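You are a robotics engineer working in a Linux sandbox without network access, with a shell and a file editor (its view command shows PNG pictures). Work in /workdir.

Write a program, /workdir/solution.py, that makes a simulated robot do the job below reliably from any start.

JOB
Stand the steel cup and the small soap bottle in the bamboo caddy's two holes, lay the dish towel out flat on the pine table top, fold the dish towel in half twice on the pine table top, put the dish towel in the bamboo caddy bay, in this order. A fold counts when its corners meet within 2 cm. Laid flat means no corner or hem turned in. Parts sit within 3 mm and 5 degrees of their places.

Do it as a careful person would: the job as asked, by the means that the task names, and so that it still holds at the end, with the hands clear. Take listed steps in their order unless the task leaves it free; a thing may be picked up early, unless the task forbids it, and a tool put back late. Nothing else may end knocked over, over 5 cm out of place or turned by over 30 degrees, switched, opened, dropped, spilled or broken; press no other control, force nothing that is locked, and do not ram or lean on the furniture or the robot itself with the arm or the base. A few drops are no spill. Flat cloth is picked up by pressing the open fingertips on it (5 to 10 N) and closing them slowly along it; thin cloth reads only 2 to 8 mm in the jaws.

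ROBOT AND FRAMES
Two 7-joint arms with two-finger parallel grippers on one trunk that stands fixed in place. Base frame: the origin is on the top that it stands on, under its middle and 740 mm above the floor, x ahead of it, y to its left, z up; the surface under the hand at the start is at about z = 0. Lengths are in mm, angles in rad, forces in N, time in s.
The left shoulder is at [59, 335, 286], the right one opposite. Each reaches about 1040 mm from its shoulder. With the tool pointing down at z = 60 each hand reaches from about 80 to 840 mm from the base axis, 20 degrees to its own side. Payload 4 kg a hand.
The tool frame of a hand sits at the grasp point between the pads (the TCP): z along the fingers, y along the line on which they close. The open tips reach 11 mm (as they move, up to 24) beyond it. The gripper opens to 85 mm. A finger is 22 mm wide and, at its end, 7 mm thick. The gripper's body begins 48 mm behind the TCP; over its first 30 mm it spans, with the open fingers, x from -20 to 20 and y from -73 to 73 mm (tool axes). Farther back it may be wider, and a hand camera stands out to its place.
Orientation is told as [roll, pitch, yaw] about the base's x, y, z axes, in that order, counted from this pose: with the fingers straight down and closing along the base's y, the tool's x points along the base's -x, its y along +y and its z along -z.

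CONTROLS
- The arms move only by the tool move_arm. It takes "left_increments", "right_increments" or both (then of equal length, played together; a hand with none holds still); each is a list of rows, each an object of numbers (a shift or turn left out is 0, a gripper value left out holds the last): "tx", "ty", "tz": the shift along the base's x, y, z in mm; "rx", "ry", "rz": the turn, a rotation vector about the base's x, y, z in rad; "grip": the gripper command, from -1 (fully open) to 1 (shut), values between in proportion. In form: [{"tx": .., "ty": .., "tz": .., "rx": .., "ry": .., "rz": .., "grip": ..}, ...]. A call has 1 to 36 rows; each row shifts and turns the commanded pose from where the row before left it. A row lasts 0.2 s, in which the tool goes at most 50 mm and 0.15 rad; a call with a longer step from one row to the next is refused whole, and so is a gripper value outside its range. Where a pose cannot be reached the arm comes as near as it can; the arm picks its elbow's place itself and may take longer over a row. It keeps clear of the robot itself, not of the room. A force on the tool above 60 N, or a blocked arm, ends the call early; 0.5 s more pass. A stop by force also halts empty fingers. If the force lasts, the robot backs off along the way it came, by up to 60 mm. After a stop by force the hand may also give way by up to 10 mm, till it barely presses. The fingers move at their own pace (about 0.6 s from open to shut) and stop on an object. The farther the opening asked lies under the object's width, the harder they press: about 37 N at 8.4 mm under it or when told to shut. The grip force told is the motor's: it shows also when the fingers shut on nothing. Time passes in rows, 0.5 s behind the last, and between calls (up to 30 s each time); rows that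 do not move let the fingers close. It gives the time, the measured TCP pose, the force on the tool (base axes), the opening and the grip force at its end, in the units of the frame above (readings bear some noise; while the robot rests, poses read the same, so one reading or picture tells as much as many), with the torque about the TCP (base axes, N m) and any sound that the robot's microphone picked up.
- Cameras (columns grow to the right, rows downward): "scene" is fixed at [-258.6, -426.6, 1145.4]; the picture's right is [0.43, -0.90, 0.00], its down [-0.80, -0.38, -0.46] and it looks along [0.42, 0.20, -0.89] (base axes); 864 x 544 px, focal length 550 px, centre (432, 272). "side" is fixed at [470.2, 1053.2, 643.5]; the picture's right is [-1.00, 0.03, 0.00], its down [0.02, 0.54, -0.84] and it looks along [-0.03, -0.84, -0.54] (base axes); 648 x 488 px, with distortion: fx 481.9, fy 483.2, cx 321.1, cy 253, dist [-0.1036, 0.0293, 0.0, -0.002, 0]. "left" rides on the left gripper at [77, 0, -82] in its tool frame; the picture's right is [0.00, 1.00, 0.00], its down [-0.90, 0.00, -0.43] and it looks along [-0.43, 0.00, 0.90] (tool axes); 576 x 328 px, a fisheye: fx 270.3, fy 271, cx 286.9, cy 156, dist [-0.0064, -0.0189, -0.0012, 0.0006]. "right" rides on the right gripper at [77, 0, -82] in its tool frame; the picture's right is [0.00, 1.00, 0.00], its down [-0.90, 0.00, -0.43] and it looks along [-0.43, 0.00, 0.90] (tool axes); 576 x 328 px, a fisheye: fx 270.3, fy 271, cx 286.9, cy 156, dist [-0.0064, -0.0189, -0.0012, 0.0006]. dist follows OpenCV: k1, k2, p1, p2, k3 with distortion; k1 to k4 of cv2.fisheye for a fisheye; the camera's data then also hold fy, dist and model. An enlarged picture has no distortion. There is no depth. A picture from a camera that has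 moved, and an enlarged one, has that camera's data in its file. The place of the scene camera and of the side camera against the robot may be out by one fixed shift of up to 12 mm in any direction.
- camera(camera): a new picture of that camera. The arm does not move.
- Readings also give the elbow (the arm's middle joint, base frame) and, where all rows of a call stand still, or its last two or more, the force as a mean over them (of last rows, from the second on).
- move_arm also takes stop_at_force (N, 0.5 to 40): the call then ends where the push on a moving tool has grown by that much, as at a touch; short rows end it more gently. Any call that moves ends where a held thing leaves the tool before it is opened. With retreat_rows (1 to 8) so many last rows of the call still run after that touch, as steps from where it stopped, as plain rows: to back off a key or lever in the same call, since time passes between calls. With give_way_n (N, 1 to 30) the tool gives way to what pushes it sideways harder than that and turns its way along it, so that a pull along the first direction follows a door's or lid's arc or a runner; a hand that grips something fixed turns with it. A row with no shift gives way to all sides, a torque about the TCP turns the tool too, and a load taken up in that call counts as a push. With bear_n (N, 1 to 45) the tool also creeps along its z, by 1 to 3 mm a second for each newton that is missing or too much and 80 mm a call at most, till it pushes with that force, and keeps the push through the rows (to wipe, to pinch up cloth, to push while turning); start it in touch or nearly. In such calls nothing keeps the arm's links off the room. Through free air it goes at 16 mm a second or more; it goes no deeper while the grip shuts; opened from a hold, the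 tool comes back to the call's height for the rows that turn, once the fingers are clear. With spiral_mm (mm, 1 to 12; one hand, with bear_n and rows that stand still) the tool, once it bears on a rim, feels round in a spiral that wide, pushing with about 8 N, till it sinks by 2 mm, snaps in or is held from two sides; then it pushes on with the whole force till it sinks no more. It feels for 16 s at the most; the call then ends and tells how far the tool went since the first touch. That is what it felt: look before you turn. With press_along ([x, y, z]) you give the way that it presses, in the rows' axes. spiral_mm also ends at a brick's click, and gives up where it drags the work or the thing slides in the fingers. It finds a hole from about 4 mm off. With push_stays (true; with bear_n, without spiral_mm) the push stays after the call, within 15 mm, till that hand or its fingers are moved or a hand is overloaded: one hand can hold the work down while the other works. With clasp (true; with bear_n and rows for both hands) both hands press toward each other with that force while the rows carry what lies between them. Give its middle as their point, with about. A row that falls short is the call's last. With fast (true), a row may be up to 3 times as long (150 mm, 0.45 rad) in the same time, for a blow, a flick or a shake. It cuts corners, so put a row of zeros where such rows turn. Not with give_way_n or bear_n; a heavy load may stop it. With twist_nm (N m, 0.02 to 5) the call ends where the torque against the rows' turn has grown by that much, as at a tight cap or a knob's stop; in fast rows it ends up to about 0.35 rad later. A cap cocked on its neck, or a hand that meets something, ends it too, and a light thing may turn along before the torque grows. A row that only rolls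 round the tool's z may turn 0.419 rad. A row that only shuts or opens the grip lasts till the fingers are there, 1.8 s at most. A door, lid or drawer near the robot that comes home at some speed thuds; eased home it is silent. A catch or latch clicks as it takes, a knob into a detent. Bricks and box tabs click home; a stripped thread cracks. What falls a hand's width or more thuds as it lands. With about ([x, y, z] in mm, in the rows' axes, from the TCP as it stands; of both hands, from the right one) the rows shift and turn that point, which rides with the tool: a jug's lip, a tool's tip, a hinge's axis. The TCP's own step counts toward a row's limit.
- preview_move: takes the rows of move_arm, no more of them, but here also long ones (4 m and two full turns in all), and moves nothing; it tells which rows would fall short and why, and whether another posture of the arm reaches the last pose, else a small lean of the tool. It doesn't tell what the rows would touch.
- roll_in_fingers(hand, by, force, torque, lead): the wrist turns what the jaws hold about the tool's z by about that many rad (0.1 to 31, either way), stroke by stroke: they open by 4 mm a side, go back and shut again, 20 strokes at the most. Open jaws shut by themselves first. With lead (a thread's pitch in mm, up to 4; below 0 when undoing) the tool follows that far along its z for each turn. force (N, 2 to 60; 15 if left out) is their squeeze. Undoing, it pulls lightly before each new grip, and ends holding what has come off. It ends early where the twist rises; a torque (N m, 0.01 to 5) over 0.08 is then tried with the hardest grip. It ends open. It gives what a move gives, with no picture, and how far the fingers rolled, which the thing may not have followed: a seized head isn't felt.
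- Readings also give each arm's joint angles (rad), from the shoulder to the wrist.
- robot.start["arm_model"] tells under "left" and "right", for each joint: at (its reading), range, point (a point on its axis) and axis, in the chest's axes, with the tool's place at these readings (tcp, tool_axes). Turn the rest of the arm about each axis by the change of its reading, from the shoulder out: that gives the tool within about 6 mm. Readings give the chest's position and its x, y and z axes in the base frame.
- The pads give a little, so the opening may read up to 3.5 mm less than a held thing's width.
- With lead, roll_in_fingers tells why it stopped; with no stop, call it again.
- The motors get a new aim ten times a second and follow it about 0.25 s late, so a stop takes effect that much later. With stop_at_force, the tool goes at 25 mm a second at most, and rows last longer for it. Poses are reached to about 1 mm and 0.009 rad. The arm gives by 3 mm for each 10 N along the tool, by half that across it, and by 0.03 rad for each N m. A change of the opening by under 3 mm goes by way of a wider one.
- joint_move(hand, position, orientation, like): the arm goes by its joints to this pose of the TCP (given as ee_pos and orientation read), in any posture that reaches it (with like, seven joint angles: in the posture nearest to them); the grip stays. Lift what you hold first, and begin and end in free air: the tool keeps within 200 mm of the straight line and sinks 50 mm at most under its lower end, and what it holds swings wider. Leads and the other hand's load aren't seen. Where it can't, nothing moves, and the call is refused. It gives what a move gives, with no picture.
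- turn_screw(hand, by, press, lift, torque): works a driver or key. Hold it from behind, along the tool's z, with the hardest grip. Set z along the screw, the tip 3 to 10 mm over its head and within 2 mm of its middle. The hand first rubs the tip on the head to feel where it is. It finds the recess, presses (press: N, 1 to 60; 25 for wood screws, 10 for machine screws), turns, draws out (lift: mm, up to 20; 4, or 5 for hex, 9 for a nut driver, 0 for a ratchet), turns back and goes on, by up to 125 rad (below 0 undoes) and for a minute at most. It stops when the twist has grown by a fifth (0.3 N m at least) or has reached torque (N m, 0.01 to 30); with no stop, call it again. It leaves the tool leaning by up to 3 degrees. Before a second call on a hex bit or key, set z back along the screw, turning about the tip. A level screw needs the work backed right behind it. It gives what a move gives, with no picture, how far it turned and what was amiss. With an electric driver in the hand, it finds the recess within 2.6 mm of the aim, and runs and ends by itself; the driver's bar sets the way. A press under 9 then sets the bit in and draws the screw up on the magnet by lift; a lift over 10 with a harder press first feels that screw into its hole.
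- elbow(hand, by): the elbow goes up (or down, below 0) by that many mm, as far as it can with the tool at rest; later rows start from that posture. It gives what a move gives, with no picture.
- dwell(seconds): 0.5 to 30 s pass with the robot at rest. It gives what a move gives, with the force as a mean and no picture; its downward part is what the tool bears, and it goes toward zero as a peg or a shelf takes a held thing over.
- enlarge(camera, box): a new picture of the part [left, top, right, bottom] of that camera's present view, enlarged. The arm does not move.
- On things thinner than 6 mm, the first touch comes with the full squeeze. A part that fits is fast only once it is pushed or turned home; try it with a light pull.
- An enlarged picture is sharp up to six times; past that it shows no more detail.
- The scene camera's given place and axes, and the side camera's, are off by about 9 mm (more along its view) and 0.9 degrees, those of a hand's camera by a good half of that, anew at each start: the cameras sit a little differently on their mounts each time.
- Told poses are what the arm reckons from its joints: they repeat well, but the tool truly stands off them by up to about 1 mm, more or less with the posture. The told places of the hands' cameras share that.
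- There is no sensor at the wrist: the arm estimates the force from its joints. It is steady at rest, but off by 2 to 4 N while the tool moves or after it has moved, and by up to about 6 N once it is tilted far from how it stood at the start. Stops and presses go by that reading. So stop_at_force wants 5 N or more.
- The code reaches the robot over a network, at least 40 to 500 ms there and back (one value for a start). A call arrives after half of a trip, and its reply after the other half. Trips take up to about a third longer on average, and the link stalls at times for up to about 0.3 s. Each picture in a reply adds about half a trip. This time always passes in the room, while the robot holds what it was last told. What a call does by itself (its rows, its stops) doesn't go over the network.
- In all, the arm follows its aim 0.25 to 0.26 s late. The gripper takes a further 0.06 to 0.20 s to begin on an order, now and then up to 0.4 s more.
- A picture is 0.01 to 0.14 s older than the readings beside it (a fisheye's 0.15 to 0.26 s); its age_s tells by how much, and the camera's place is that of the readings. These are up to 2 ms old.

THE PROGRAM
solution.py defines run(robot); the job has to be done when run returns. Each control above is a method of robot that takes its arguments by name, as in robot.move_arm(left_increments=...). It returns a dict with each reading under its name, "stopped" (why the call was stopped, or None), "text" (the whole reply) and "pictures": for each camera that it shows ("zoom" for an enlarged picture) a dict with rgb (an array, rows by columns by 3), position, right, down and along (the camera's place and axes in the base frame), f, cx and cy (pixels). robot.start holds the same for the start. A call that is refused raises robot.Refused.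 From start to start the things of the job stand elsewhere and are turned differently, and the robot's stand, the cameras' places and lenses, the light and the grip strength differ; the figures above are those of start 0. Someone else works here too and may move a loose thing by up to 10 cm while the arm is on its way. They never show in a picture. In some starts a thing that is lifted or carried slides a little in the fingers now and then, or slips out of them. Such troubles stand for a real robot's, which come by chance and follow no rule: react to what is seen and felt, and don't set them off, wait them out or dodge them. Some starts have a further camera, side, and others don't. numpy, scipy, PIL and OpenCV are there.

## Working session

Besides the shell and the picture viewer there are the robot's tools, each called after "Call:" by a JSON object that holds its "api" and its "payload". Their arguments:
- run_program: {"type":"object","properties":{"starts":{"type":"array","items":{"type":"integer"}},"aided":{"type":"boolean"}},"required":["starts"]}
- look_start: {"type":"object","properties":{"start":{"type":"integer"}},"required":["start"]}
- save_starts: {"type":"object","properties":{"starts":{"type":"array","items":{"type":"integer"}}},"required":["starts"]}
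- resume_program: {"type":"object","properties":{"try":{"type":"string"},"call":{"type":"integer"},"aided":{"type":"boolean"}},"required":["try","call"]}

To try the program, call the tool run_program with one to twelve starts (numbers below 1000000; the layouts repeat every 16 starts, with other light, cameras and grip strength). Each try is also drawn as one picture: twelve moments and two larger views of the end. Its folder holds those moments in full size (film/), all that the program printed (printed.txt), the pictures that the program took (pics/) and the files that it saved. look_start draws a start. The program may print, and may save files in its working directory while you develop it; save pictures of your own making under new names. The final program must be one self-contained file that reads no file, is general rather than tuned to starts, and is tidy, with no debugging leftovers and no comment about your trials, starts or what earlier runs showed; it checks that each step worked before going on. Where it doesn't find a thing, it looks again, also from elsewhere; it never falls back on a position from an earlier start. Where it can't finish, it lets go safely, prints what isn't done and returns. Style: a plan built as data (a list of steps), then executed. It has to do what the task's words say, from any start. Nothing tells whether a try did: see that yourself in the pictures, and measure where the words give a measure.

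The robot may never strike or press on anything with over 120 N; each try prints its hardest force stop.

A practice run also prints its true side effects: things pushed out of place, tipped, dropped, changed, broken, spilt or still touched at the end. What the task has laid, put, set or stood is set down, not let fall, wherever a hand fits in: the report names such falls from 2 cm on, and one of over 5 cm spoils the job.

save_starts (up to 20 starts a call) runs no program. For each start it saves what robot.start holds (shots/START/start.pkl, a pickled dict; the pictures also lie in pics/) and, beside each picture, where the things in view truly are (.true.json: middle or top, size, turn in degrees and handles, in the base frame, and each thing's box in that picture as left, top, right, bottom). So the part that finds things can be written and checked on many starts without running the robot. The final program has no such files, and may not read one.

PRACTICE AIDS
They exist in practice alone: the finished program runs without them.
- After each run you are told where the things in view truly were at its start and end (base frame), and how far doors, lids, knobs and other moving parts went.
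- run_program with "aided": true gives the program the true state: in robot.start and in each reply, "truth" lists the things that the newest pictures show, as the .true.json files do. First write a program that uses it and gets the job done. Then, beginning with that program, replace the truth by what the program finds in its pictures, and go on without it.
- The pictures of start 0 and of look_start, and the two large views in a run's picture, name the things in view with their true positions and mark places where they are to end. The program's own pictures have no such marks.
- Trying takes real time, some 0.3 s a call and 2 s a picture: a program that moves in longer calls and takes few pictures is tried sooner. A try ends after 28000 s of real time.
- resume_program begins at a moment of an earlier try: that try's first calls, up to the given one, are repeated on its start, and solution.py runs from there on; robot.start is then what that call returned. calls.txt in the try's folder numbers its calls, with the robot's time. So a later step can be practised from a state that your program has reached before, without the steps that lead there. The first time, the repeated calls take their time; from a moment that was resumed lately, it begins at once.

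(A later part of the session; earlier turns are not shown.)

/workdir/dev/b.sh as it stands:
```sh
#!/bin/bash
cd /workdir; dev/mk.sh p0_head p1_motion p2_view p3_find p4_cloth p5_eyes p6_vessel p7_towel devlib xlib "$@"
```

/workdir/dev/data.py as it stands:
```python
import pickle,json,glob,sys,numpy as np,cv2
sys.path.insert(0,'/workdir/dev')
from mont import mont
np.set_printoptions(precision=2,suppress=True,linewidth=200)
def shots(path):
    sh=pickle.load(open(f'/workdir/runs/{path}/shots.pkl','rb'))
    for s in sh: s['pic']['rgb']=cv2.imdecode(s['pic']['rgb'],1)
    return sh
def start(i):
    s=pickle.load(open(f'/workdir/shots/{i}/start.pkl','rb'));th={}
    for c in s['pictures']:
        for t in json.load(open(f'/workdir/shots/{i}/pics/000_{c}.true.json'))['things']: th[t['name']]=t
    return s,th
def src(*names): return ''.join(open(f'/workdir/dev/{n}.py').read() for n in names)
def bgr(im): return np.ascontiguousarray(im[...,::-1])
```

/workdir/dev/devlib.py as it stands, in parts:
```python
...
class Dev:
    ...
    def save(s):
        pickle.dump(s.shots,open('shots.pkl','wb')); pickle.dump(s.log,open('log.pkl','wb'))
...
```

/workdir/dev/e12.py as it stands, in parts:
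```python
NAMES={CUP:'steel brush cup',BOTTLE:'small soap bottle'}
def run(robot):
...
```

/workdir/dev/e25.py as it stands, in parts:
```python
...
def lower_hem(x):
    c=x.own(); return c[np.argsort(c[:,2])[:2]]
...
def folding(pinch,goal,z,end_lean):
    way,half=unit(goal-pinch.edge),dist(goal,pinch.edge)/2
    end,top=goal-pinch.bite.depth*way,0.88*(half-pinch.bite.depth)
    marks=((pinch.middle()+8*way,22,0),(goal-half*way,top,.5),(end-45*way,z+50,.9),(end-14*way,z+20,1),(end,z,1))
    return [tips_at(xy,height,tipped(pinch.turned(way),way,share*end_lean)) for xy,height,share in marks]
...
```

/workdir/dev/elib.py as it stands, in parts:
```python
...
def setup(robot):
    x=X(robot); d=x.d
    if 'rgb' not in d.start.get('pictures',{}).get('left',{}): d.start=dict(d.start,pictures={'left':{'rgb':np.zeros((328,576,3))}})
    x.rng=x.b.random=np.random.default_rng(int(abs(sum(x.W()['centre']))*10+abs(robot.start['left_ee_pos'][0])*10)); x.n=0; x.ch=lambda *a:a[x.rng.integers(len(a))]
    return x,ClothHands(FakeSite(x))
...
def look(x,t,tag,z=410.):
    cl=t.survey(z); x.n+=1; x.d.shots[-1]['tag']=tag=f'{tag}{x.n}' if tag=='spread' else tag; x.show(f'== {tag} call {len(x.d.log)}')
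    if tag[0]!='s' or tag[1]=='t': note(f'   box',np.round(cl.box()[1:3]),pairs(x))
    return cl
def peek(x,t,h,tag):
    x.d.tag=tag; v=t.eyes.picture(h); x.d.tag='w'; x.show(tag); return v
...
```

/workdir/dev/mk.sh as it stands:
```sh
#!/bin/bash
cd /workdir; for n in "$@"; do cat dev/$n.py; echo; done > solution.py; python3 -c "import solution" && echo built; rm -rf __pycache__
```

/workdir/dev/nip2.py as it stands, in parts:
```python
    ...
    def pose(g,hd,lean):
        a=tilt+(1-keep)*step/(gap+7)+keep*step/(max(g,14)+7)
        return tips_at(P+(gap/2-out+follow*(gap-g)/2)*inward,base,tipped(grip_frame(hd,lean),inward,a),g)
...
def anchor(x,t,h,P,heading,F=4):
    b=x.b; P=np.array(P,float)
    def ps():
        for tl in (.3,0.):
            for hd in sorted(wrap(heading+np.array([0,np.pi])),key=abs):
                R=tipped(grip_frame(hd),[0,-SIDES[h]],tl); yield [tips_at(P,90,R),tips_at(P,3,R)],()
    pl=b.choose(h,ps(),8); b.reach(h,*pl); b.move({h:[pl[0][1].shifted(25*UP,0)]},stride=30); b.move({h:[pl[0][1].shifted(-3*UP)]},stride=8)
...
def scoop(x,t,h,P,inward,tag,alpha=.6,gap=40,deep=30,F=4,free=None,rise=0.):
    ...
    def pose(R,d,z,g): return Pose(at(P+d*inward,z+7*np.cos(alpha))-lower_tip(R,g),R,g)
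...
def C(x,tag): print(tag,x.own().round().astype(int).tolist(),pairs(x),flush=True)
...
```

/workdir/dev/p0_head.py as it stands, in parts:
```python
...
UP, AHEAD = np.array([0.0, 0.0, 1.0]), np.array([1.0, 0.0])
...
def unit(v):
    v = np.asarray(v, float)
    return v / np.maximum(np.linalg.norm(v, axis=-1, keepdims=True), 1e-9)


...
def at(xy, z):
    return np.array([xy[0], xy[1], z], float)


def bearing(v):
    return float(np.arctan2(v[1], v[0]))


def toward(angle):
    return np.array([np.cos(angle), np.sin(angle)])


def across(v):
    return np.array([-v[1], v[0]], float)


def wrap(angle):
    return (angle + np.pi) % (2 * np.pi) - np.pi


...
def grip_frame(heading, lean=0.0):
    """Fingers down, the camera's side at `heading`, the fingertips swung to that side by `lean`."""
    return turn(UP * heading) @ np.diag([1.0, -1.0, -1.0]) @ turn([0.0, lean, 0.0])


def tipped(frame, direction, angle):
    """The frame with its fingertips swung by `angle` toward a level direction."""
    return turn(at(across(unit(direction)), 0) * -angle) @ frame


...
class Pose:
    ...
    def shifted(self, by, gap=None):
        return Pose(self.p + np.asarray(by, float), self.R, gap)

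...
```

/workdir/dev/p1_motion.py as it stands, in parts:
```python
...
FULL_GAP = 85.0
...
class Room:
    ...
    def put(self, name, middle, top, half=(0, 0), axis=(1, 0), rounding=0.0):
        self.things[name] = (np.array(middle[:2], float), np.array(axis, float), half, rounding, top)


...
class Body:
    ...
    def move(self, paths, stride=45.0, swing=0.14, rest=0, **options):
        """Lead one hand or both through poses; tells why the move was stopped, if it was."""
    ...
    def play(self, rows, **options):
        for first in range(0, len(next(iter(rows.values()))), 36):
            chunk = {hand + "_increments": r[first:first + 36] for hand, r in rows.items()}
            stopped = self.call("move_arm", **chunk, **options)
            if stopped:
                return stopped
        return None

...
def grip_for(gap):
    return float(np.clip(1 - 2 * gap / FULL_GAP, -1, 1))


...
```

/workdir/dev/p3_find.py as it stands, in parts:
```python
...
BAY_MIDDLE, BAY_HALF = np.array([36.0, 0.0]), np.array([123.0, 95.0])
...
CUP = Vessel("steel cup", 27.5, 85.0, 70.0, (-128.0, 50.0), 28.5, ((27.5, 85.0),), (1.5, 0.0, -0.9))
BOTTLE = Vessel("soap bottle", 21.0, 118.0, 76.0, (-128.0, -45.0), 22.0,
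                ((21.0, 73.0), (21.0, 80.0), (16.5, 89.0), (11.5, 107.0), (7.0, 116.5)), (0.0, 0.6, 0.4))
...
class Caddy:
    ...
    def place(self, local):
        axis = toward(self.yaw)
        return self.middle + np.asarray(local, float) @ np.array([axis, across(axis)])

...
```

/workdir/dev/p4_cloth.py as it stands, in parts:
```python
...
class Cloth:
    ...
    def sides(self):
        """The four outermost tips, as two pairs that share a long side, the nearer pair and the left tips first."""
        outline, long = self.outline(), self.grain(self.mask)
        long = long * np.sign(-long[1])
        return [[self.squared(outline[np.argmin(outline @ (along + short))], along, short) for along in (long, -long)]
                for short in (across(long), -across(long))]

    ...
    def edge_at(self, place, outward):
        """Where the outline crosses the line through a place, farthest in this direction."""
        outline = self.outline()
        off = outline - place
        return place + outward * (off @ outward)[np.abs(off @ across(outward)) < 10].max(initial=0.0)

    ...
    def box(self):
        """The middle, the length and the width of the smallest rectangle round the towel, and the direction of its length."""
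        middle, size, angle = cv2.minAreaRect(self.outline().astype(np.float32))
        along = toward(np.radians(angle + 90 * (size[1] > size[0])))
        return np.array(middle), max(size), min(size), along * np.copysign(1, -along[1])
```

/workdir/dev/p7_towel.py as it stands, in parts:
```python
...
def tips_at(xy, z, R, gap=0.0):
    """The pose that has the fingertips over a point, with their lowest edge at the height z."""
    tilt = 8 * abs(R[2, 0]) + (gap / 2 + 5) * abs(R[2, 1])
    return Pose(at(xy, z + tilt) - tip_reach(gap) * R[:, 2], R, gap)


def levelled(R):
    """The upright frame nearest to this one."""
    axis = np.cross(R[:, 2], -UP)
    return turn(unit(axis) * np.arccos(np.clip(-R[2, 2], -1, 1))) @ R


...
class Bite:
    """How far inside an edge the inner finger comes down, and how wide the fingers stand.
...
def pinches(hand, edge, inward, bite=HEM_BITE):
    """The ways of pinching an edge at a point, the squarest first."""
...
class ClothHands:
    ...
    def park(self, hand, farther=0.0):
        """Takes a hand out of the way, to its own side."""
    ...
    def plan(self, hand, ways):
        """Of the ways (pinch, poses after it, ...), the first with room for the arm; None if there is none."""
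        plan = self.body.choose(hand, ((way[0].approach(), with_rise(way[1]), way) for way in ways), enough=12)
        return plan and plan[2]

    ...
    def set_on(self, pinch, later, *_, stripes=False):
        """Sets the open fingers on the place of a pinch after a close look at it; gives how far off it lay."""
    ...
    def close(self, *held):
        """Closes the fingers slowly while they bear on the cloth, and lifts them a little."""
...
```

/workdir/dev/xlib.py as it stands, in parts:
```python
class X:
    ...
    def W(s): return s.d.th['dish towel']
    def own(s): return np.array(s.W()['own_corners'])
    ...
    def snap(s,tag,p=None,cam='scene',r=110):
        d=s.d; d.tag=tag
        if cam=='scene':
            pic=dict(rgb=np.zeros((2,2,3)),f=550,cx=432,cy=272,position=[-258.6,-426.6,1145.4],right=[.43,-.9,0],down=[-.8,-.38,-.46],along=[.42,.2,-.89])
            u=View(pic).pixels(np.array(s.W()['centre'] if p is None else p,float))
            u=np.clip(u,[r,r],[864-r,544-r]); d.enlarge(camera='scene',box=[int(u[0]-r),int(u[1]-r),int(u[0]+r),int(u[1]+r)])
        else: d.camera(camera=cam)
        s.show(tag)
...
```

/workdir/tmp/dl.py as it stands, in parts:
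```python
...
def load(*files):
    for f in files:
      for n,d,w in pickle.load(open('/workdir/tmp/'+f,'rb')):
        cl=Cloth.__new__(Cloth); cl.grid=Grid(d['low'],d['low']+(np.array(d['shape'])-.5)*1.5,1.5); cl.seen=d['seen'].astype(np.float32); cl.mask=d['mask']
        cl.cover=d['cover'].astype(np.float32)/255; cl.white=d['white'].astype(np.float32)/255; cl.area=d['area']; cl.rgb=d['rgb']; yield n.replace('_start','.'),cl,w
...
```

```bash
cd /workdir; cat tmp/k1.py; cat dev/mock.py; ls start0/pics runs/033_start131 runs/029_start131 | head -60
```

```text
exec(open('/workdir/dev/mock.py').read()); Body.choose=_choose
def tip_at(p,R,gap=0.): return Pose(np.array(p,float)-tip_reach(gap)*R[:,2],R,gap)
for i in (0,1,4,7,9,12):
    m=Mock(i); x,t=setup(m); b=x.b; T=x.T; home=t.home; cad=t.site.caddy; b.target='caddy'; edge=T[1]+590; out=[]
    b.state['right_joint angles']=b.chains['right'].postures(Pose(np.array([450,-500,200.]),grip_frame(0,.2)))[5].tolist()
    print('== layout',i,b.chains['left'].low.round(2),b.chains['left'].high.round(2)) if i==0 else print('== layout',i)
    a=np.array([0,-1.])
    for hd in (0,np.pi):
      for X0 in (57,157):
        row=[]
        for lean,ang in product((0,.4,.8),(1.5,1.2,.9)):
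            F=grip_frame(hd,lean); R=tipped(F,a,ang); p=np.array([home[0]+X0,edge+14,0])
            row.append(round(b.best_posture('left',[tip_at(p+[0,70,60],R,60),tip_at(p+[0,60,0],R,60),tip_at(p,R,60)],[tip_at(p+[0,-40,100],tipped(F,a,.8)),tip_at(p+[0,-160,250],tipped(F,a,.2))])[0]))
        print(' edge hd',round(hd),X0,row)
    for way in (-1,1):
        row=[]
        for lean,etilt in product((0,.3,.5,.7,.85),(.3,0,-.2)):
            G=grip_frame(-np.pi/2,lean); A=np.array([way,0.]); spine=cad.place(BAY_MIDDLE)+A*118+[0,28]; H=180; htilt=.4*(way>0)
            later=[tip_at(at(spine,250),tipped(G,AHEAD,htilt)),tip_at(at(spine,H+10),tipped(G,AHEAD,htilt)),
               tip_at(at(spine-.6*H*A,.6*H),tipped(G,A,etilt/2)),tip_at(at(spine-(H+3)*A,22),tipped(G,A,etilt)),tip_at(at(spine-(H+28)*A,26),tipped(G,A,etilt),18),tip_at(at(spine-(H+28)*A+[0,50],110),tipped(G,A,etilt),18)]
            row.append(max(round(b.best_posture('left',later[:1],later[1:])[0]),-99))
        print(' bay way',way,np.reshape(row,(5,3)).tolist(),flush=True)
import sys; sys.path.insert(0,'/workdir/dev')
from data import *
exec(open('/workdir/solution.py').read())
class Mock:
    class Refused(Exception): pass
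    def __init__(s,i):
        s.start,s.th=start(i); s.start=dict(s.start,truth=list(s.th.values())); s.s={k:v for k,v in s.start.items() if k not in('pictures',)}; s.t=0; s.swings=0
        s.ch={h:Chain(s.start['arm_model'][h],np.array(s.start['chest position'])) for h in HANDS}
        for h in HANDS: s.put(h,np.array([s.s[h+'_joint angles']]))
    def put(s,h,q):
        _,_,p,R=s.ch[h].forward(q); s.s[h+'_joint angles']=q[0].tolist(); s.s[h+'_ee_pos']=p[0].tolist(); s.s[h+'_orientation']=Rotation.from_matrix(R[0]@np.diag([-1.,1,-1])).as_euler('xyz').tolist()
    def out(s,stopped=None): s.s['stopped']=stopped; s.s['time_s']=round(s.t,1); return dict(s.s)
    def move_arm(s,**kw):
        st=None
        for h in HANDS:
            rows=kw.get(h+'_increments') or []; assert len(rows)<=36; q=np.array([s.s[h+'_joint angles']]); _,_,p,R=s.ch[h].forward(q); p,R=p[0],R[0]
            for r in rows:
                d=np.array([r.get(k,0) for k in('tx','ty','tz','rx','ry','rz')]); assert np.linalg.norm(d[:3])<=50*(3 if kw.get('fast') else 1) and np.linalg.norm(d[3:])<=.15*(3 if kw.get('fast') else 1),d
                p=p+d[:3]; R=turn(d[3:])@R; q,_=s.ch[h].solve(q,Pose(p,R),3)
                if 'grip' in r: s.s[h+'_finger_gap']=max((1-r['grip'])/2*85,2.0)
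                if kw.get('stop_at_force') and p[2]+tip_reach(s.s[h+'_finger_gap'])*R[2,2]-8*abs(R[2,0])-(s.s[h+'_finger_gap']/2+5)*abs(R[2,1])<0: st='force'; break
            s.put(h,q)
        s.t+=0.2*max(len(kw.get(h+'_increments') or []) for h in HANDS)+0.8
        return s.out(st)
    def joint_move(s,hand,position,orientation,like): s.put(hand,np.array([like])); s.t+=4; s.swings+=1; return s.out()
    def enlarge(s,**kw): return dict(pictures={'zoom':dict(rgb=np.zeros((4,4,3),np.uint8),f=1,cx=0,cy=0,position=[0,0,0],right=[1,0,0],down=[0,1,0],along=[0,0,1])})
    camera=enlarge
def why(b,hand,path,later=()):
    ch=b.chains[hand]; q=ch.postures(path[0])
    if not len(q): print('  no posture'); return
    m=b.rate(hand,q,path,later); k=np.argmax(m); poses=densify([*path,*later]); tr,miss=ch.follow(q[k:k+1],poses); tr=tr[:,0]; g=b.gaps(hand,poses)
    mid,r=ch.balls(tr,g); room=b.room.clearance(mid,r); i=np.argmin(room)
    per=[b.room.clearance(np.concatenate([mid[i:i+1,[j]*5]],1),r[[j]*5])[0] if j<len(r)-4 else 99 for j in range(len(r))]
    sl=ch.slack(tr); j=np.argmin(sl); jj=np.argmin(np.minimum(tr[j]-ch.low,ch.high-tr[j])-JOINT_MARGINS)
    print(f'  {hand} merit {m[k]:.0f} miss {miss[0]:.1f} room {room[i]:.0f} at {poses[i].p.round()} ball {np.argmin(per)} {mid[i,np.argmin(per)].round()} slack {600*sl[j]:.0f} j{jj+1} at {poses[j].p.round()} mast {ball_gap(mid,r,MAST_BALLS[:,:3],MAST_BALLS[:,3]).min()-10:.0f} other {ball_gap(mid,r,*b.balls(other_hand(hand)))[:len(densify(path))].min()-10:.0f} q0 {q[k].round(1)}')
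_choose=Body.choose
def choose(s,hand,plans,enough=20.):
    plans=list(plans); p=_choose(s,hand,plans,enough)
    if p is None:
        ms=[s.best_posture(hand,*pl[:2])[0] for pl in plans]; print()
        for k in np.argsort(ms)[::-1][:2]: why(s,hand,*plans[k][:2])
    return p
Body.choose=choose
runs/029_start131:
calls.txt
film
film.png
log.pkl
notes.txt
pics
printed.txt
shots.pkl
solution.py

runs/033_start131:
calls.txt
film
film.png
log.pkl
notes.txt
pics
printed.txt
shots.pkl
solution.py

start0/pics:
000_left.json
000_left.png
000_right.json
000_right.png
000_scene.json
000_scene.png
000_side.json
000_side.png
```

View /workdir/start0/pics/000_scene.png

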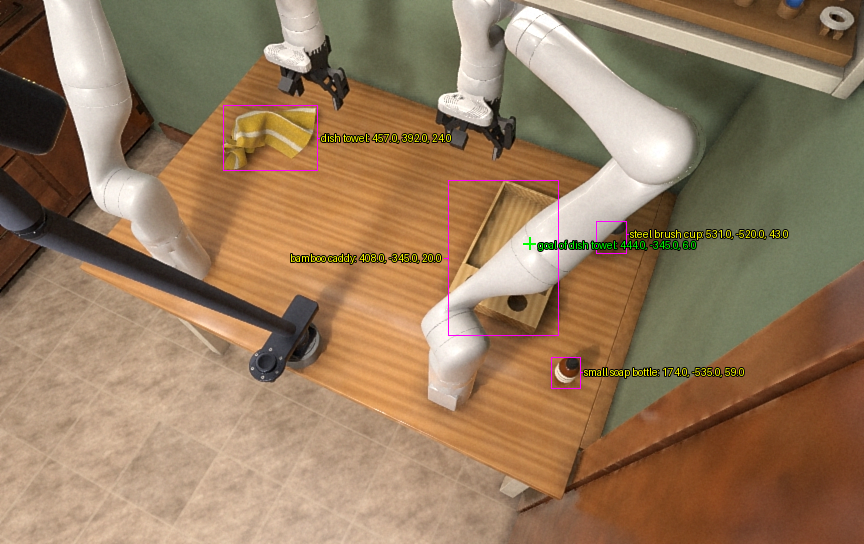

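```bash
cd /workdir; for r in 030 031 032 033; do echo == $r; cat runs/${r}_start131/printed.txt | cut -c1-220 | head -20; python3 -c "
import pickle;s=pickle.load(open('runs/${r}_start131/shots.pkl','rb'));print([(a['tag'],a['cam']) for a in s])"; done; cat tmp/raw.py; cat runs/029_start131/notes.txt | cut -c1-200 | tail -22
```

```text
== 030
a z -0.2 2.7 gap 5.9 [[537, -114, 115], [557, -134, 69], [548, -116, 67], [551, -114, 57]]
   back [[568, -132, 15], [571, -127, 11], [555, -160, 14], [554, -154, 1]] PAIRS 7 14 ALL 37
[('am', 'right'), ('au', 'right'), ('ar', 'right')]
== 031
a z 0.1 gap 8.8 [[572, -154, 9], [575, -158, 8], [550, -167, 11], [560, -161, 1]] PAIRS 5 15 ALL 27
hang [[528, -164, 51], [520, -130, 35], [514, -105, 27], [522, -103, 34]] PAIRS 38 11 ALL 65
land [[570, -74, 1], [534, -87, 2], [534, -38, 1], [516, -4, 1]] PAIRS 38 38 ALL 88
end [[585, -33, 1], [559, -53, 11], [537, -38, 1], [515, 6, 1]] PAIRS 34 49 ALL 80
[('a0', 'left'), ('a1', 'left'), ('a2', 'left'), ('a3', 'left'), ('hang', 'left'), ('land', 'left'), ('stow', 'left')]
== 032
push [[567, -197, 13], [575, -195, 12], [550, -205, 11], [561, -198, 1]] PAIRS 8 16 ALL 27
Traceback (most recent call last):
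  File "solution.py", line 1916, in run
    R=scoop(x,t,h,[x0,y],[1,0],'a',free=free,deep=24,alpha=.62)
  File "solution.py", line 1892, in scoop
    pl=b.choose(h,ps(),5); b.reach(h,*pl[:2]); R=pl[2]; b.move({h:[pose(R,-15,16,gap)]},stride=30); b.move({h:[pose(R,-15,-8,gap)]},stride=5,stop_at_force=5.5)
                                      ~~^^^^
TypeError: 'NoneType' object is not subscriptable
[('push', 'right')]
== 033
a z -1.1 2.3 gap 13.3 [[565, -145, 75], [567, -153, 68], [537, -157, 43], [566, -169, 10]]
   back [[574, -159, 13], [581, -165, 17], [557, -169, 14], [565, -164, 6]] PAIRS 10 12 ALL 25
b z -0.5 2.9 gap 3.8 [[581, -159, 63], [568, -157, 70], [538, -184, 61], [569, -187, 9]]
   back [[581, -168, 6], [576, -190, 22], [543, -205, 6], [571, -186, 4]] PAIRS 28 34 ALL 53
[('am', 'right'), ('au', 'right'), ('ar', 'right'), ('bm', 'right'), ('bu', 'right'), ('br', 'right')]
import sys; sys.path.insert(0,'/workdir/dev')
from data import *
# raw.py cols size run[:tags] ...
cols,size=map(int,sys.argv[1:3]); ims=[]
for a in sys.argv[3:]:
    r,_,tags=a.partition(':'); r=r.replace('.','_start')
    for k,s in enumerate(shots(r)):
        if tags and s['tag'] not in tags.split(',') and str(k) not in tags.split(','): continue
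        im=bgr(s['pic']['rgb']); im=cv2.resize(im,(size,int(size*im.shape[0]/im.shape[1])),interpolation=cv2.INTER_AREA); cv2.putText(im,f"{r.replace('_start','.')} {k} {s['tag']}",(4,16),0,.5,(255,255,0),1); ims.append(im)
mont(ims,'/workdir/tmp/a.png',cols,size); print(len(ims))
heights [(np.float64(-0.6), np.float64(3.6)), (np.float64(-0.6), np.float64(10.5)), (np.float64(3.1), np.float64(3.1)), (np.float64(2.6), np.float64(10.6))]
carry Bite(depth=48, gap=56, step=7, follow=0.6) 60 0.3
take right [ 523. -184.] 0.1 0 [-8.  2.]
gap [3.5]
grip3 252 571 -153 63|578 -153 57|547 -164 28|562 -172 9 o 0.26 top 63 s 9 44 25 58
land3 262 511 -53 39|521 -65 37|493 -91 19|500 42 3 o 0.22 top 43 s 16 42 134 102
== stow3 call 128 271 516 -105 22|521 -103 20|493 -107 3|500 42 3 o 0.25 top 30 s 6 33 149 149
   box [211. 163.] PAIRS 6 149 ALL 149
carry Bite(depth=40, gap=48, step=9, follow=1) 40 0.3
take right [ 492. -112.] 0.1 0 [-9.  6.]
gap [3.8]
grip4 286 521 -81 64|527 -78 62|502 -73 31|499 43 2 o 0.24 top 64 s 7 40 120 140
land4 295 511 -66 39|519 -67 36|495 -86 11|511 43 2 o 0.24 top 42 s 9 40 130 115
== stow4 call 146 305 514 -106 32|520 -106 29|495 -99 1|511 44 2 o 0.25 top 34 s 7 38 144 153
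   box [215. 166.] PAIRS 7 144 ALL 153
carry Bite(depth=40, gap=48, step=9, follow=1) 60 0.0
take right [ 476. -118.] 0.0 0 [ 0. 10.]
gap [3.8]
grip5 320 512 -87 65|518 -85 63|494 -78 31|510 45 3 o 0.24 top 65 s 7 41 127 146
land5 333 507 -285 51|505 -277 46|515 -301 15|361 -291 8 o 0.24 top 51 s 10 40 154 152
== stow5 call 163 339 534 -284 38|533 -276 35|530 -301 7|361 -291 8 o 0.26 top 39 s 9 38 169 176
   box [222. 161.] PAIRS 9 169 ALL 176
```

```bash
cd /workdir; python3 tmp/raw.py 4 400 031.131 032.131; sed -n '/^def run/,$p' runs/031_start131/solution.py | tail -22 | cut -c1-260
```

```text
8
def run(robot):
    x,t=setup(robot); b=x.b
    try:
        t.park('left',100); anchor(x,t,'right',[490,-60],0.)
        def free(): b.move({'right':[b.pose('right').shifted(60*UP)]},stride=15); t.park('right')
        R=scoop(x,t,'left',[487,33],[0,-1],'a',free=free); h='left'
        F=levelled(R); way=np.array([0,1.]); H=185
        b.move({h:[tips_at([487,-40],130,tipped(F,-way,.5)),tips_at([487,-110],H+50,F)]},stride=20,rest=3); peek(x,t,h,'hang'); C(x,'hang')
        tail=np.array([487,-110.])
        b.move({h:[tips_at(tail+5*way,H+6,F),tips_at(tail+.55*H*way,.62*H,tipped(F,-way,.2)),tips_at(tail+(H+25)*way,14,tipped(F,-way,.5))]},stride=14,rest=1); peek(x,t,h,'land'); C(x,'land')
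        b.play({h:[{'grip':grip_for(g)} for g in (8,16)]}); b.move({h:[b.pose(h).shifted(-30*b.pose(h).R[:,2]+at(15*way,0)),b.pose(h).shifted(at(50*way,70),85)]},stride=10); t.spot=tail+120*way; look(x,t,'stow',330); C(x,'end')
    finally: x.d.save()
```

View /workdir/tmp/a.png

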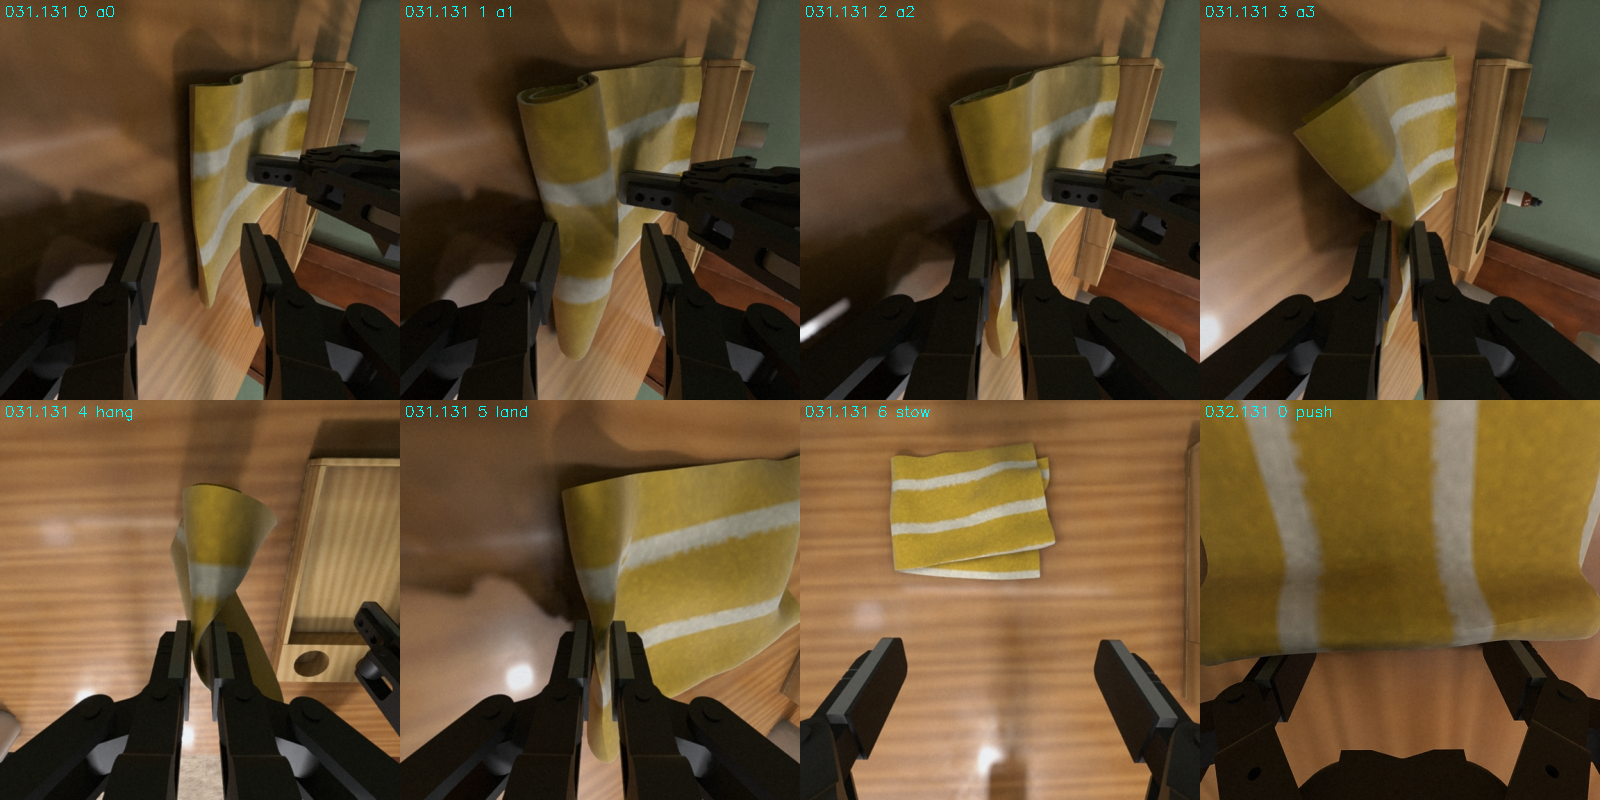

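```bash
cd /workdir; cat > dev/e27.py <<'EOF'
def fold2_l(x,t):
    b=x.b; cl=t.cloth; (nl,nr),(fl,fr)=cl.sides(); bite=Bite(42,50,3,1); z=8; h='left'
    a,g=(nr.p+fr.p)/2,(nl.p+fl.p)/2; way=unit(g-a); edge=cl.edge_at(a+30*way,-way); goal=cl.edge_at(g-30*way,way)
    def ps():
        for lean,p in product((-.6,-.3,0.),pinches(h,edge,way,bite)): yield p,folding(p,goal,z+6,lean),lean
    t.park('right',130); plan=t.plan(h,ps())
    p,_,lean=plan; before=np.sort(x.own()[:,1])[2:].mean(); t.set_on(*plan); t.close(p)
    b.move({h:folding(p,goal,z+6,lean)[:3]},stride=16,rest=2); peek(x,t,h,'mid2'); slid=lower_hem(x)[:,1].mean()-before; print('slid',round(slid),'lean',lean)
    b.move({h:folding(p,goal+[0,slid],z+6,lean)[3:]},stride=14,rest=1); peek(x,t,h,'land2')
    b.play({h:[{'grip':grip_for(g)} for g in (12,25,40,50)]}); b.move({h:[b.pose(h).shifted(at(30*way,25)),b.pose(h).shifted(at(35*way,70),FULL_GAP)]},stride=20)
    t.spot=(a+3*g)/4
def run(robot):
    x,t=setup(robot); b=x.b
    for n,v in (('steel brush cup',CUP),('small soap bottle',BOTTLE)):
        if n in x.d.th: b.room.put(v.name,x.d.th[n]['centre'],v.height,rounding=v.radius)
    try:
        t.spot=np.array(x.W()['centre'][:2]); look(x,t,'fold1'); C(x,'fold1'); fold2_l(x,t); cl=look(x,t,'fold2',330); C(x,'fold2'); print('call',len(x.d.log))
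        middle,length,width,way=cl.box(); spine=cl.edge_at(middle,way); h='right'; cad=t.site.caddy; print(middle,length,width,way)
        anchor(x,t,'left',spine-90*way,0.)
        def free(): b.move({'left':[b.pose('left').shifted(60*UP)]},stride=15); t.park('left')
        R=scoop(x,t,h,spine,-way,'a',free=free)
        hd=bearing(levelled(R)[:,0])+wrap(cad.yaw-np.pi/2-bearing(way)); v=across(toward(cad.yaw)); b.target='caddy'
        def P(vv,z,al,gap=0): return tips_at(cad.place(BAY_MIDDLE+[0,vv]),z,tipped(grip_frame(hd),v,np.pi/2-al),gap)
        b.move({h:[P(200,55,.6),P(60,58,.7)]},stride=12,rest=1); peek(x,t,h,'rim'); C(x,'rim')
        b.move({h:[P(-20,45,.85)]},stride=10,rest=1); peek(x,t,h,'in'); C(x,'in')
        b.move({h:[P(-76,30,1.05)]},stride=8,rest=1); peek(x,t,h,'land'); C(x,'land')
        b.play({h:[{'grip':grip_for(g)} for g in (10,16,20)]}); here=b.pose(h); b.move({h:[here.shifted(-45*here.R[:,2]),here.shifted(-45*here.R[:,2]+60*UP,85)]},stride=8); peek(x,t,h,'free'); C(x,'free')
        t.spot=cad.place(BAY_MIDDLE); look(x,t,'stow',300); C(x,'end'); print(x.W()); x.snap('sc',r=70)
    finally: x.d.save()
EOF
dev/b.sh elib e25 nip2 e27
```

```text
built
```

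Call:
{"api": "resume_program", "payload": {"try": "029_start131", "call": 80, "aided": true}}

```text
start 131: the program crashed; ended at 263 s after 41 calls; force stops 0; side effects: dish towel is still touched; picture: runs/034_start131/film.png
truly, at the start (base frame, mm): steel brush cup middle [450.0, -506.0, 43.0], turned 35.0 degrees; small soap bottle middle [264.0, -549.0, 59.0], turned -79.0 degrees; dish towel middle [429.0, 356.0, 21.0], its own corners [[301.0, 362.0, 6.0], [411.0, 359.0, 1.0], [559.0, 358.0, 4.0], [456.0, 241.0, 1.0]], 23% lying open; pine table top top [348.0, -25.0, 0.0], turned -90.0 degrees; bamboo caddy bay top [444.0, -345.0, 6.0], turned -90.0 degrees; bamboo caddy middle [408.0, -345.0, 20.0], turned -90.0 degrees
truly, at the end (base frame, mm): steel brush cup middle [450.0, -506.0, 43.0], turned 35.0 degrees; small soap bottle middle [264.0, -549.0, 59.0], turned -79.0 degrees; dish towel middle [454.0, -204.0, 25.0], its own corners [[531.0, -104.0, 2.0], [535.0, -116.0, 1.0], [518.0, -118.0, 20.0], [498.0, -144.0, 5.0]], 24% lying open; pine table top top [348.0, -25.0, 0.0], turned -90.0 degrees; bamboo caddy bay top [445.0, -345.0, 6.0], turned -90.0 degrees; bamboo caddy middle [408.0, -345.0, 20.0], turned -90.0 degrees
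fold1 [[551, 235, 2], [542, 224, 6], [546, -184, 18], [558, -176, 12]] PAIRS 15 16 ALL 419
slid -4 lean -0.6
fold2 [[549, 234, 1], [555, 222, 1], [538, 231, 21], [519, 211, 7]] PAIRS 13 31 ALL 38
call 19
[484.95916748 130.72012329] 213.24998474121094 159.2184295654297 [ 0.01176389 -0.9999308 ]
a z 0.4 gap 2.4 [[548, 233, 1], [555, 222, 1], [538, 230, 21], [523, 205, 7]] PAIRS 13 32 ALL 38
rim [[531, -104, 2], [535, -116, 1], [518, -118, 20], [498, -144, 5]] PAIRS 13 36 ALL 52
Traceback (most recent call last):
  File "solution.py", line 2080, in run
    b.move({h:[P(-20,45,.85)]},stride=10,rest=1); peek(x,t,h,'in'); C(x,'in')
    ~~~~~~^^^^^^^^^^^^^^^^^^^^^^^^^^^^^^^^^^^^^^
  File "solution.py", line 454, in move
    raise Trouble(objection)
<run_path>.Trouble: the right arm would touch something near [ 444. -381.   67.]
```

```bash
cd /workdir; python3 tmp/raw.py 4 400 034.131
```

```text
10
```

View /workdir/tmp/a.png

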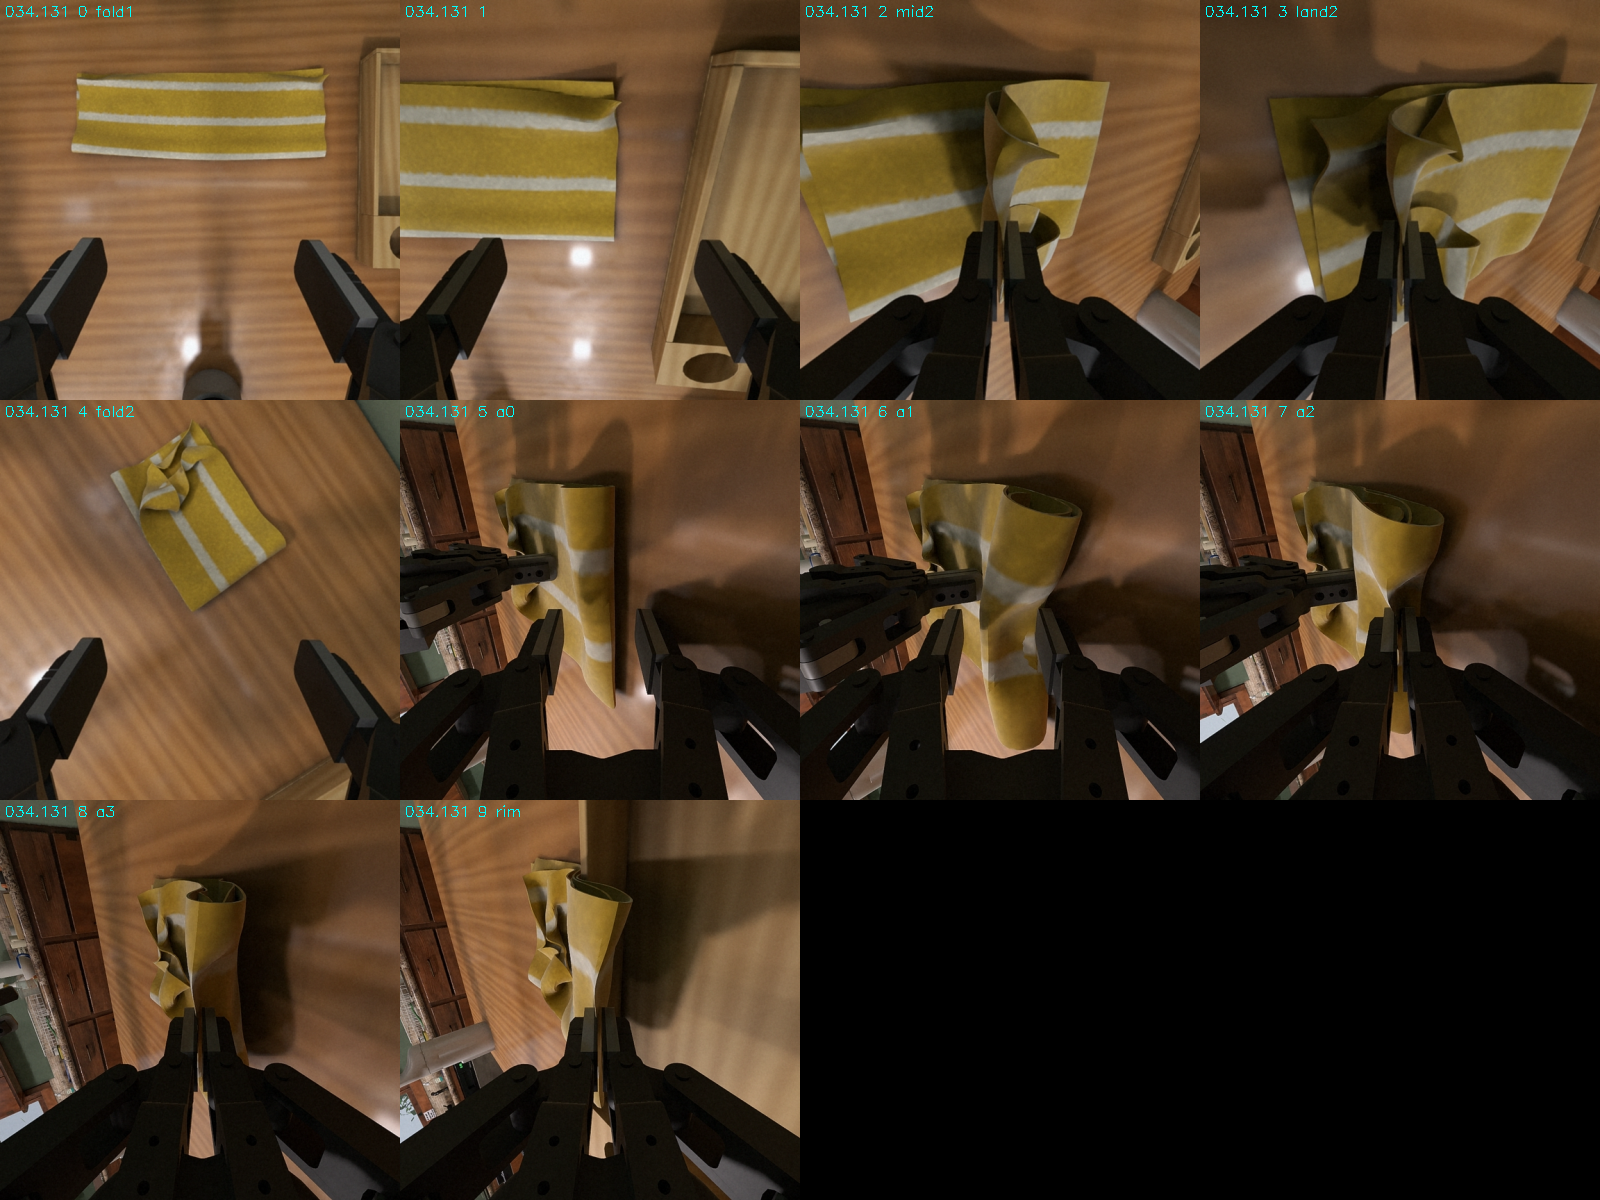

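```bash
cd /workdir; for d in runs/029_start*; do s=${d##*start}; echo "$s $(head -1 $d/notes.txt | cut -c1-110)"; grep -A1 -E '^== fold[12]' $d/notes.txt | grep -v '^--' | cut -c1-130; grep -E 'slid' $d/notes.txt | tr '\n' ';'; echo; done; python3 tmp/raw.py 6 300 $(for d in runs/029_start*; do echo 029.${d##*start}:mid2,land2,fold2; done)
```

```text
128 {'f1': 'S', 'f2': 'S', 'inset1': 20, 'inset2': 73, 'bite2': (42, 50, 3, 1)}
== fold1 call 76 183 560 233 1|542 224 3|546 -183 7|559 -175 14 o 0.51 top 21 s 20 407 17 408
   box [429. 151.] PAIRS 20 17 ALL 416
== fold2 call 95 224 439 -203 1|461 -159 2|496 -157 1|492 -155 1 o 0.26 top 38 s 49 35 4 72
   box [220. 163.] PAIRS 49 4 ALL 73
slid 52;slid -44 1.3 431;
129 {'f1': 'S', 'f2': 'S', 'inset1': 40, 'inset2': 90, 'bite2': (40, 48, 2, 0.3)}
== fold1 call 186 489 530 207 5|557 205 4|553 -208 1|546 -202 17 o 0.51 top 22 s 27 413 18 409
   box [422. 149.] PAIRS 27 18 ALL 416
== fold2 call 210 554 508 -211 2|481 -229 2|507 -188 3|545 -192 16 o 0.26 top 32 s 32 49 40 44
   box [221. 164.] PAIRS 32 40 ALL 75
slid 50;slid -72 1.0 459;
130 {'f1': 'C', 'f2': 'S', 'inset1': 20, 'inset2': 73, 'bite2': (40, 48, 2, 0.3)}
== fold1 call 129 302 351 209 3|334 206 15|337 -206 1|349 -196 5 o 0.5 top 20 s 21 412 16 405
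   box [435. 159.] PAIRS 21 16 ALL 415
== fold2 call 148 351 275 -184 1|293 -208 1|292 -174 10|292 -165 24 o 0.25 top 39 s 30 35 17 34
   box [224. 162.] PAIRS 30 17 ALL 49
slid 0;slid -42 1.0 346;
131 {'f1': 'S', 'f2': 'C', 'inset1': 40, 'inset2': 73, 'bite2': (42, 50, 3, 1)}
== fold1 call 80 188 551 235 2|542 224 6|546 -184 18|558 -176 12 o 0.5 top 22 s 15 408 16 411
   box [433. 152.] PAIRS 15 16 ALL 419
== fold2 call 95 215 567 -173 16|574 -171 15|550 -181 12|560 -175 1 o 0.27 top 26 s 7 26 16 17
   box [215. 169.] PAIRS 7 16 ALL 26
slid 49;slid 2 lean 0.0;
132 {'f1': 'C', 'f2': 'C', 'inset1': 40, 'inset2': 90, 'bite2': (42, 50, 3, 1)}
== fold1 call 167 406 344 332 4|343 336 2|307 -80 1|310 -76 6 o 0.52 top 12 s 5 418 7 409
   box [424. 149.] PAIRS 5 7 ALL 418
== fold2 call 185 438 313 -74 13|333 -44 8|307 -77 1|308 -73 5 o 0.26 top 32 s 36 43 6 9
   box [210. 151.] PAIRS 36 6 ALL 43
slid -2;slid 4 lean -0.3;
133 {'f1': 'S', 'f2': 'S', 'inset1': 40, 'inset2': 90, 'bite2': (42, 50, 3, 1)}
== fold1 call 122 293 506 211 7|493 227 1|542 -181 1|504 -188 1 o 0.5 top 27 s 21 411 39 399
   box [432. 150.] PAIRS 21 39 ALL 415
== fold2 call 147 344 521 -182 13|397 -196 1|417 -43 3|486 -151 6 o 0.28 top 42 s 125 154 128 47
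   box [206. 198.] PAIRS 125 128 ALL 174
slid 12;slid -52 1.0 453;
134 {'f1': 'S', 'f2': 'C', 'inset1': 40, 'inset2': 90, 'bite2': (40, 48, 2, 0.3)}
== fold1 call 130 305 567 226 15|583 214 1|580 -187 8|570 -182 12 o 0.52 top 18 s 24 401 12 408
   box [432. 149.] PAIRS 24 12 ALL 413
slid 76;slid 11 lean -0.3;
136 {'f1': 'C', 'f2': 'S', 'inset1': 20, 'inset2': 90, 'bite2': (40, 48, 2, 0.3)}
== fold1 call 95 252 270 230 6|277 239 10|276 -172 1|281 -175 2 o 0.52 top 21 s 12 411 6 405
   box [430. 153.] PAIRS 12 6 ALL 414
== fold2 call 113 300 298 -173 12|378 -187 1|299 -118 13|313 -144 3 o 0.21 top 38 s 82 106 31 34
   box [212. 143.] PAIRS 82 31 ALL 106
slid 0;slid -61 1.0 369;
138 {'f1': 'S', 'f2': 'S', 'inset1': 20, 'inset2': 73, 'bite2': (42, 50, 3, 1)}

139 {'f1': 'S', 'f2': 'C', 'inset1': 20, 'inset2': 73, 'bite2': (40, 48, 2, 0.3)}

142 {'f1': 'C', 'f2': 'S', 'inset1': 20, 'inset2': 73, 'bite2': (42, 50, 3, 1)}

143 {'f1': 'S', 'f2': 'C', 'inset1': 40, 'inset2': 90, 'bite2': (40, 48, 2, 0.3)}
== fold1 call 128 306 550 225 8|556 225 1|557 -183 1|556 -172 18 o 0.52 top 19 s 9 408 20 397
   box [426. 152.] PAIRS 9 20 ALL 408
== fold2 call 145 341 567 -169 8|564 -159 19|553 -171 1|555 -164 4 o 0.27 top 32 s 15 24 8 14
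   box [216. 165.] PAIRS 15 8 ALL 24
slid 52;slid 12 lean -0.3;
26
```

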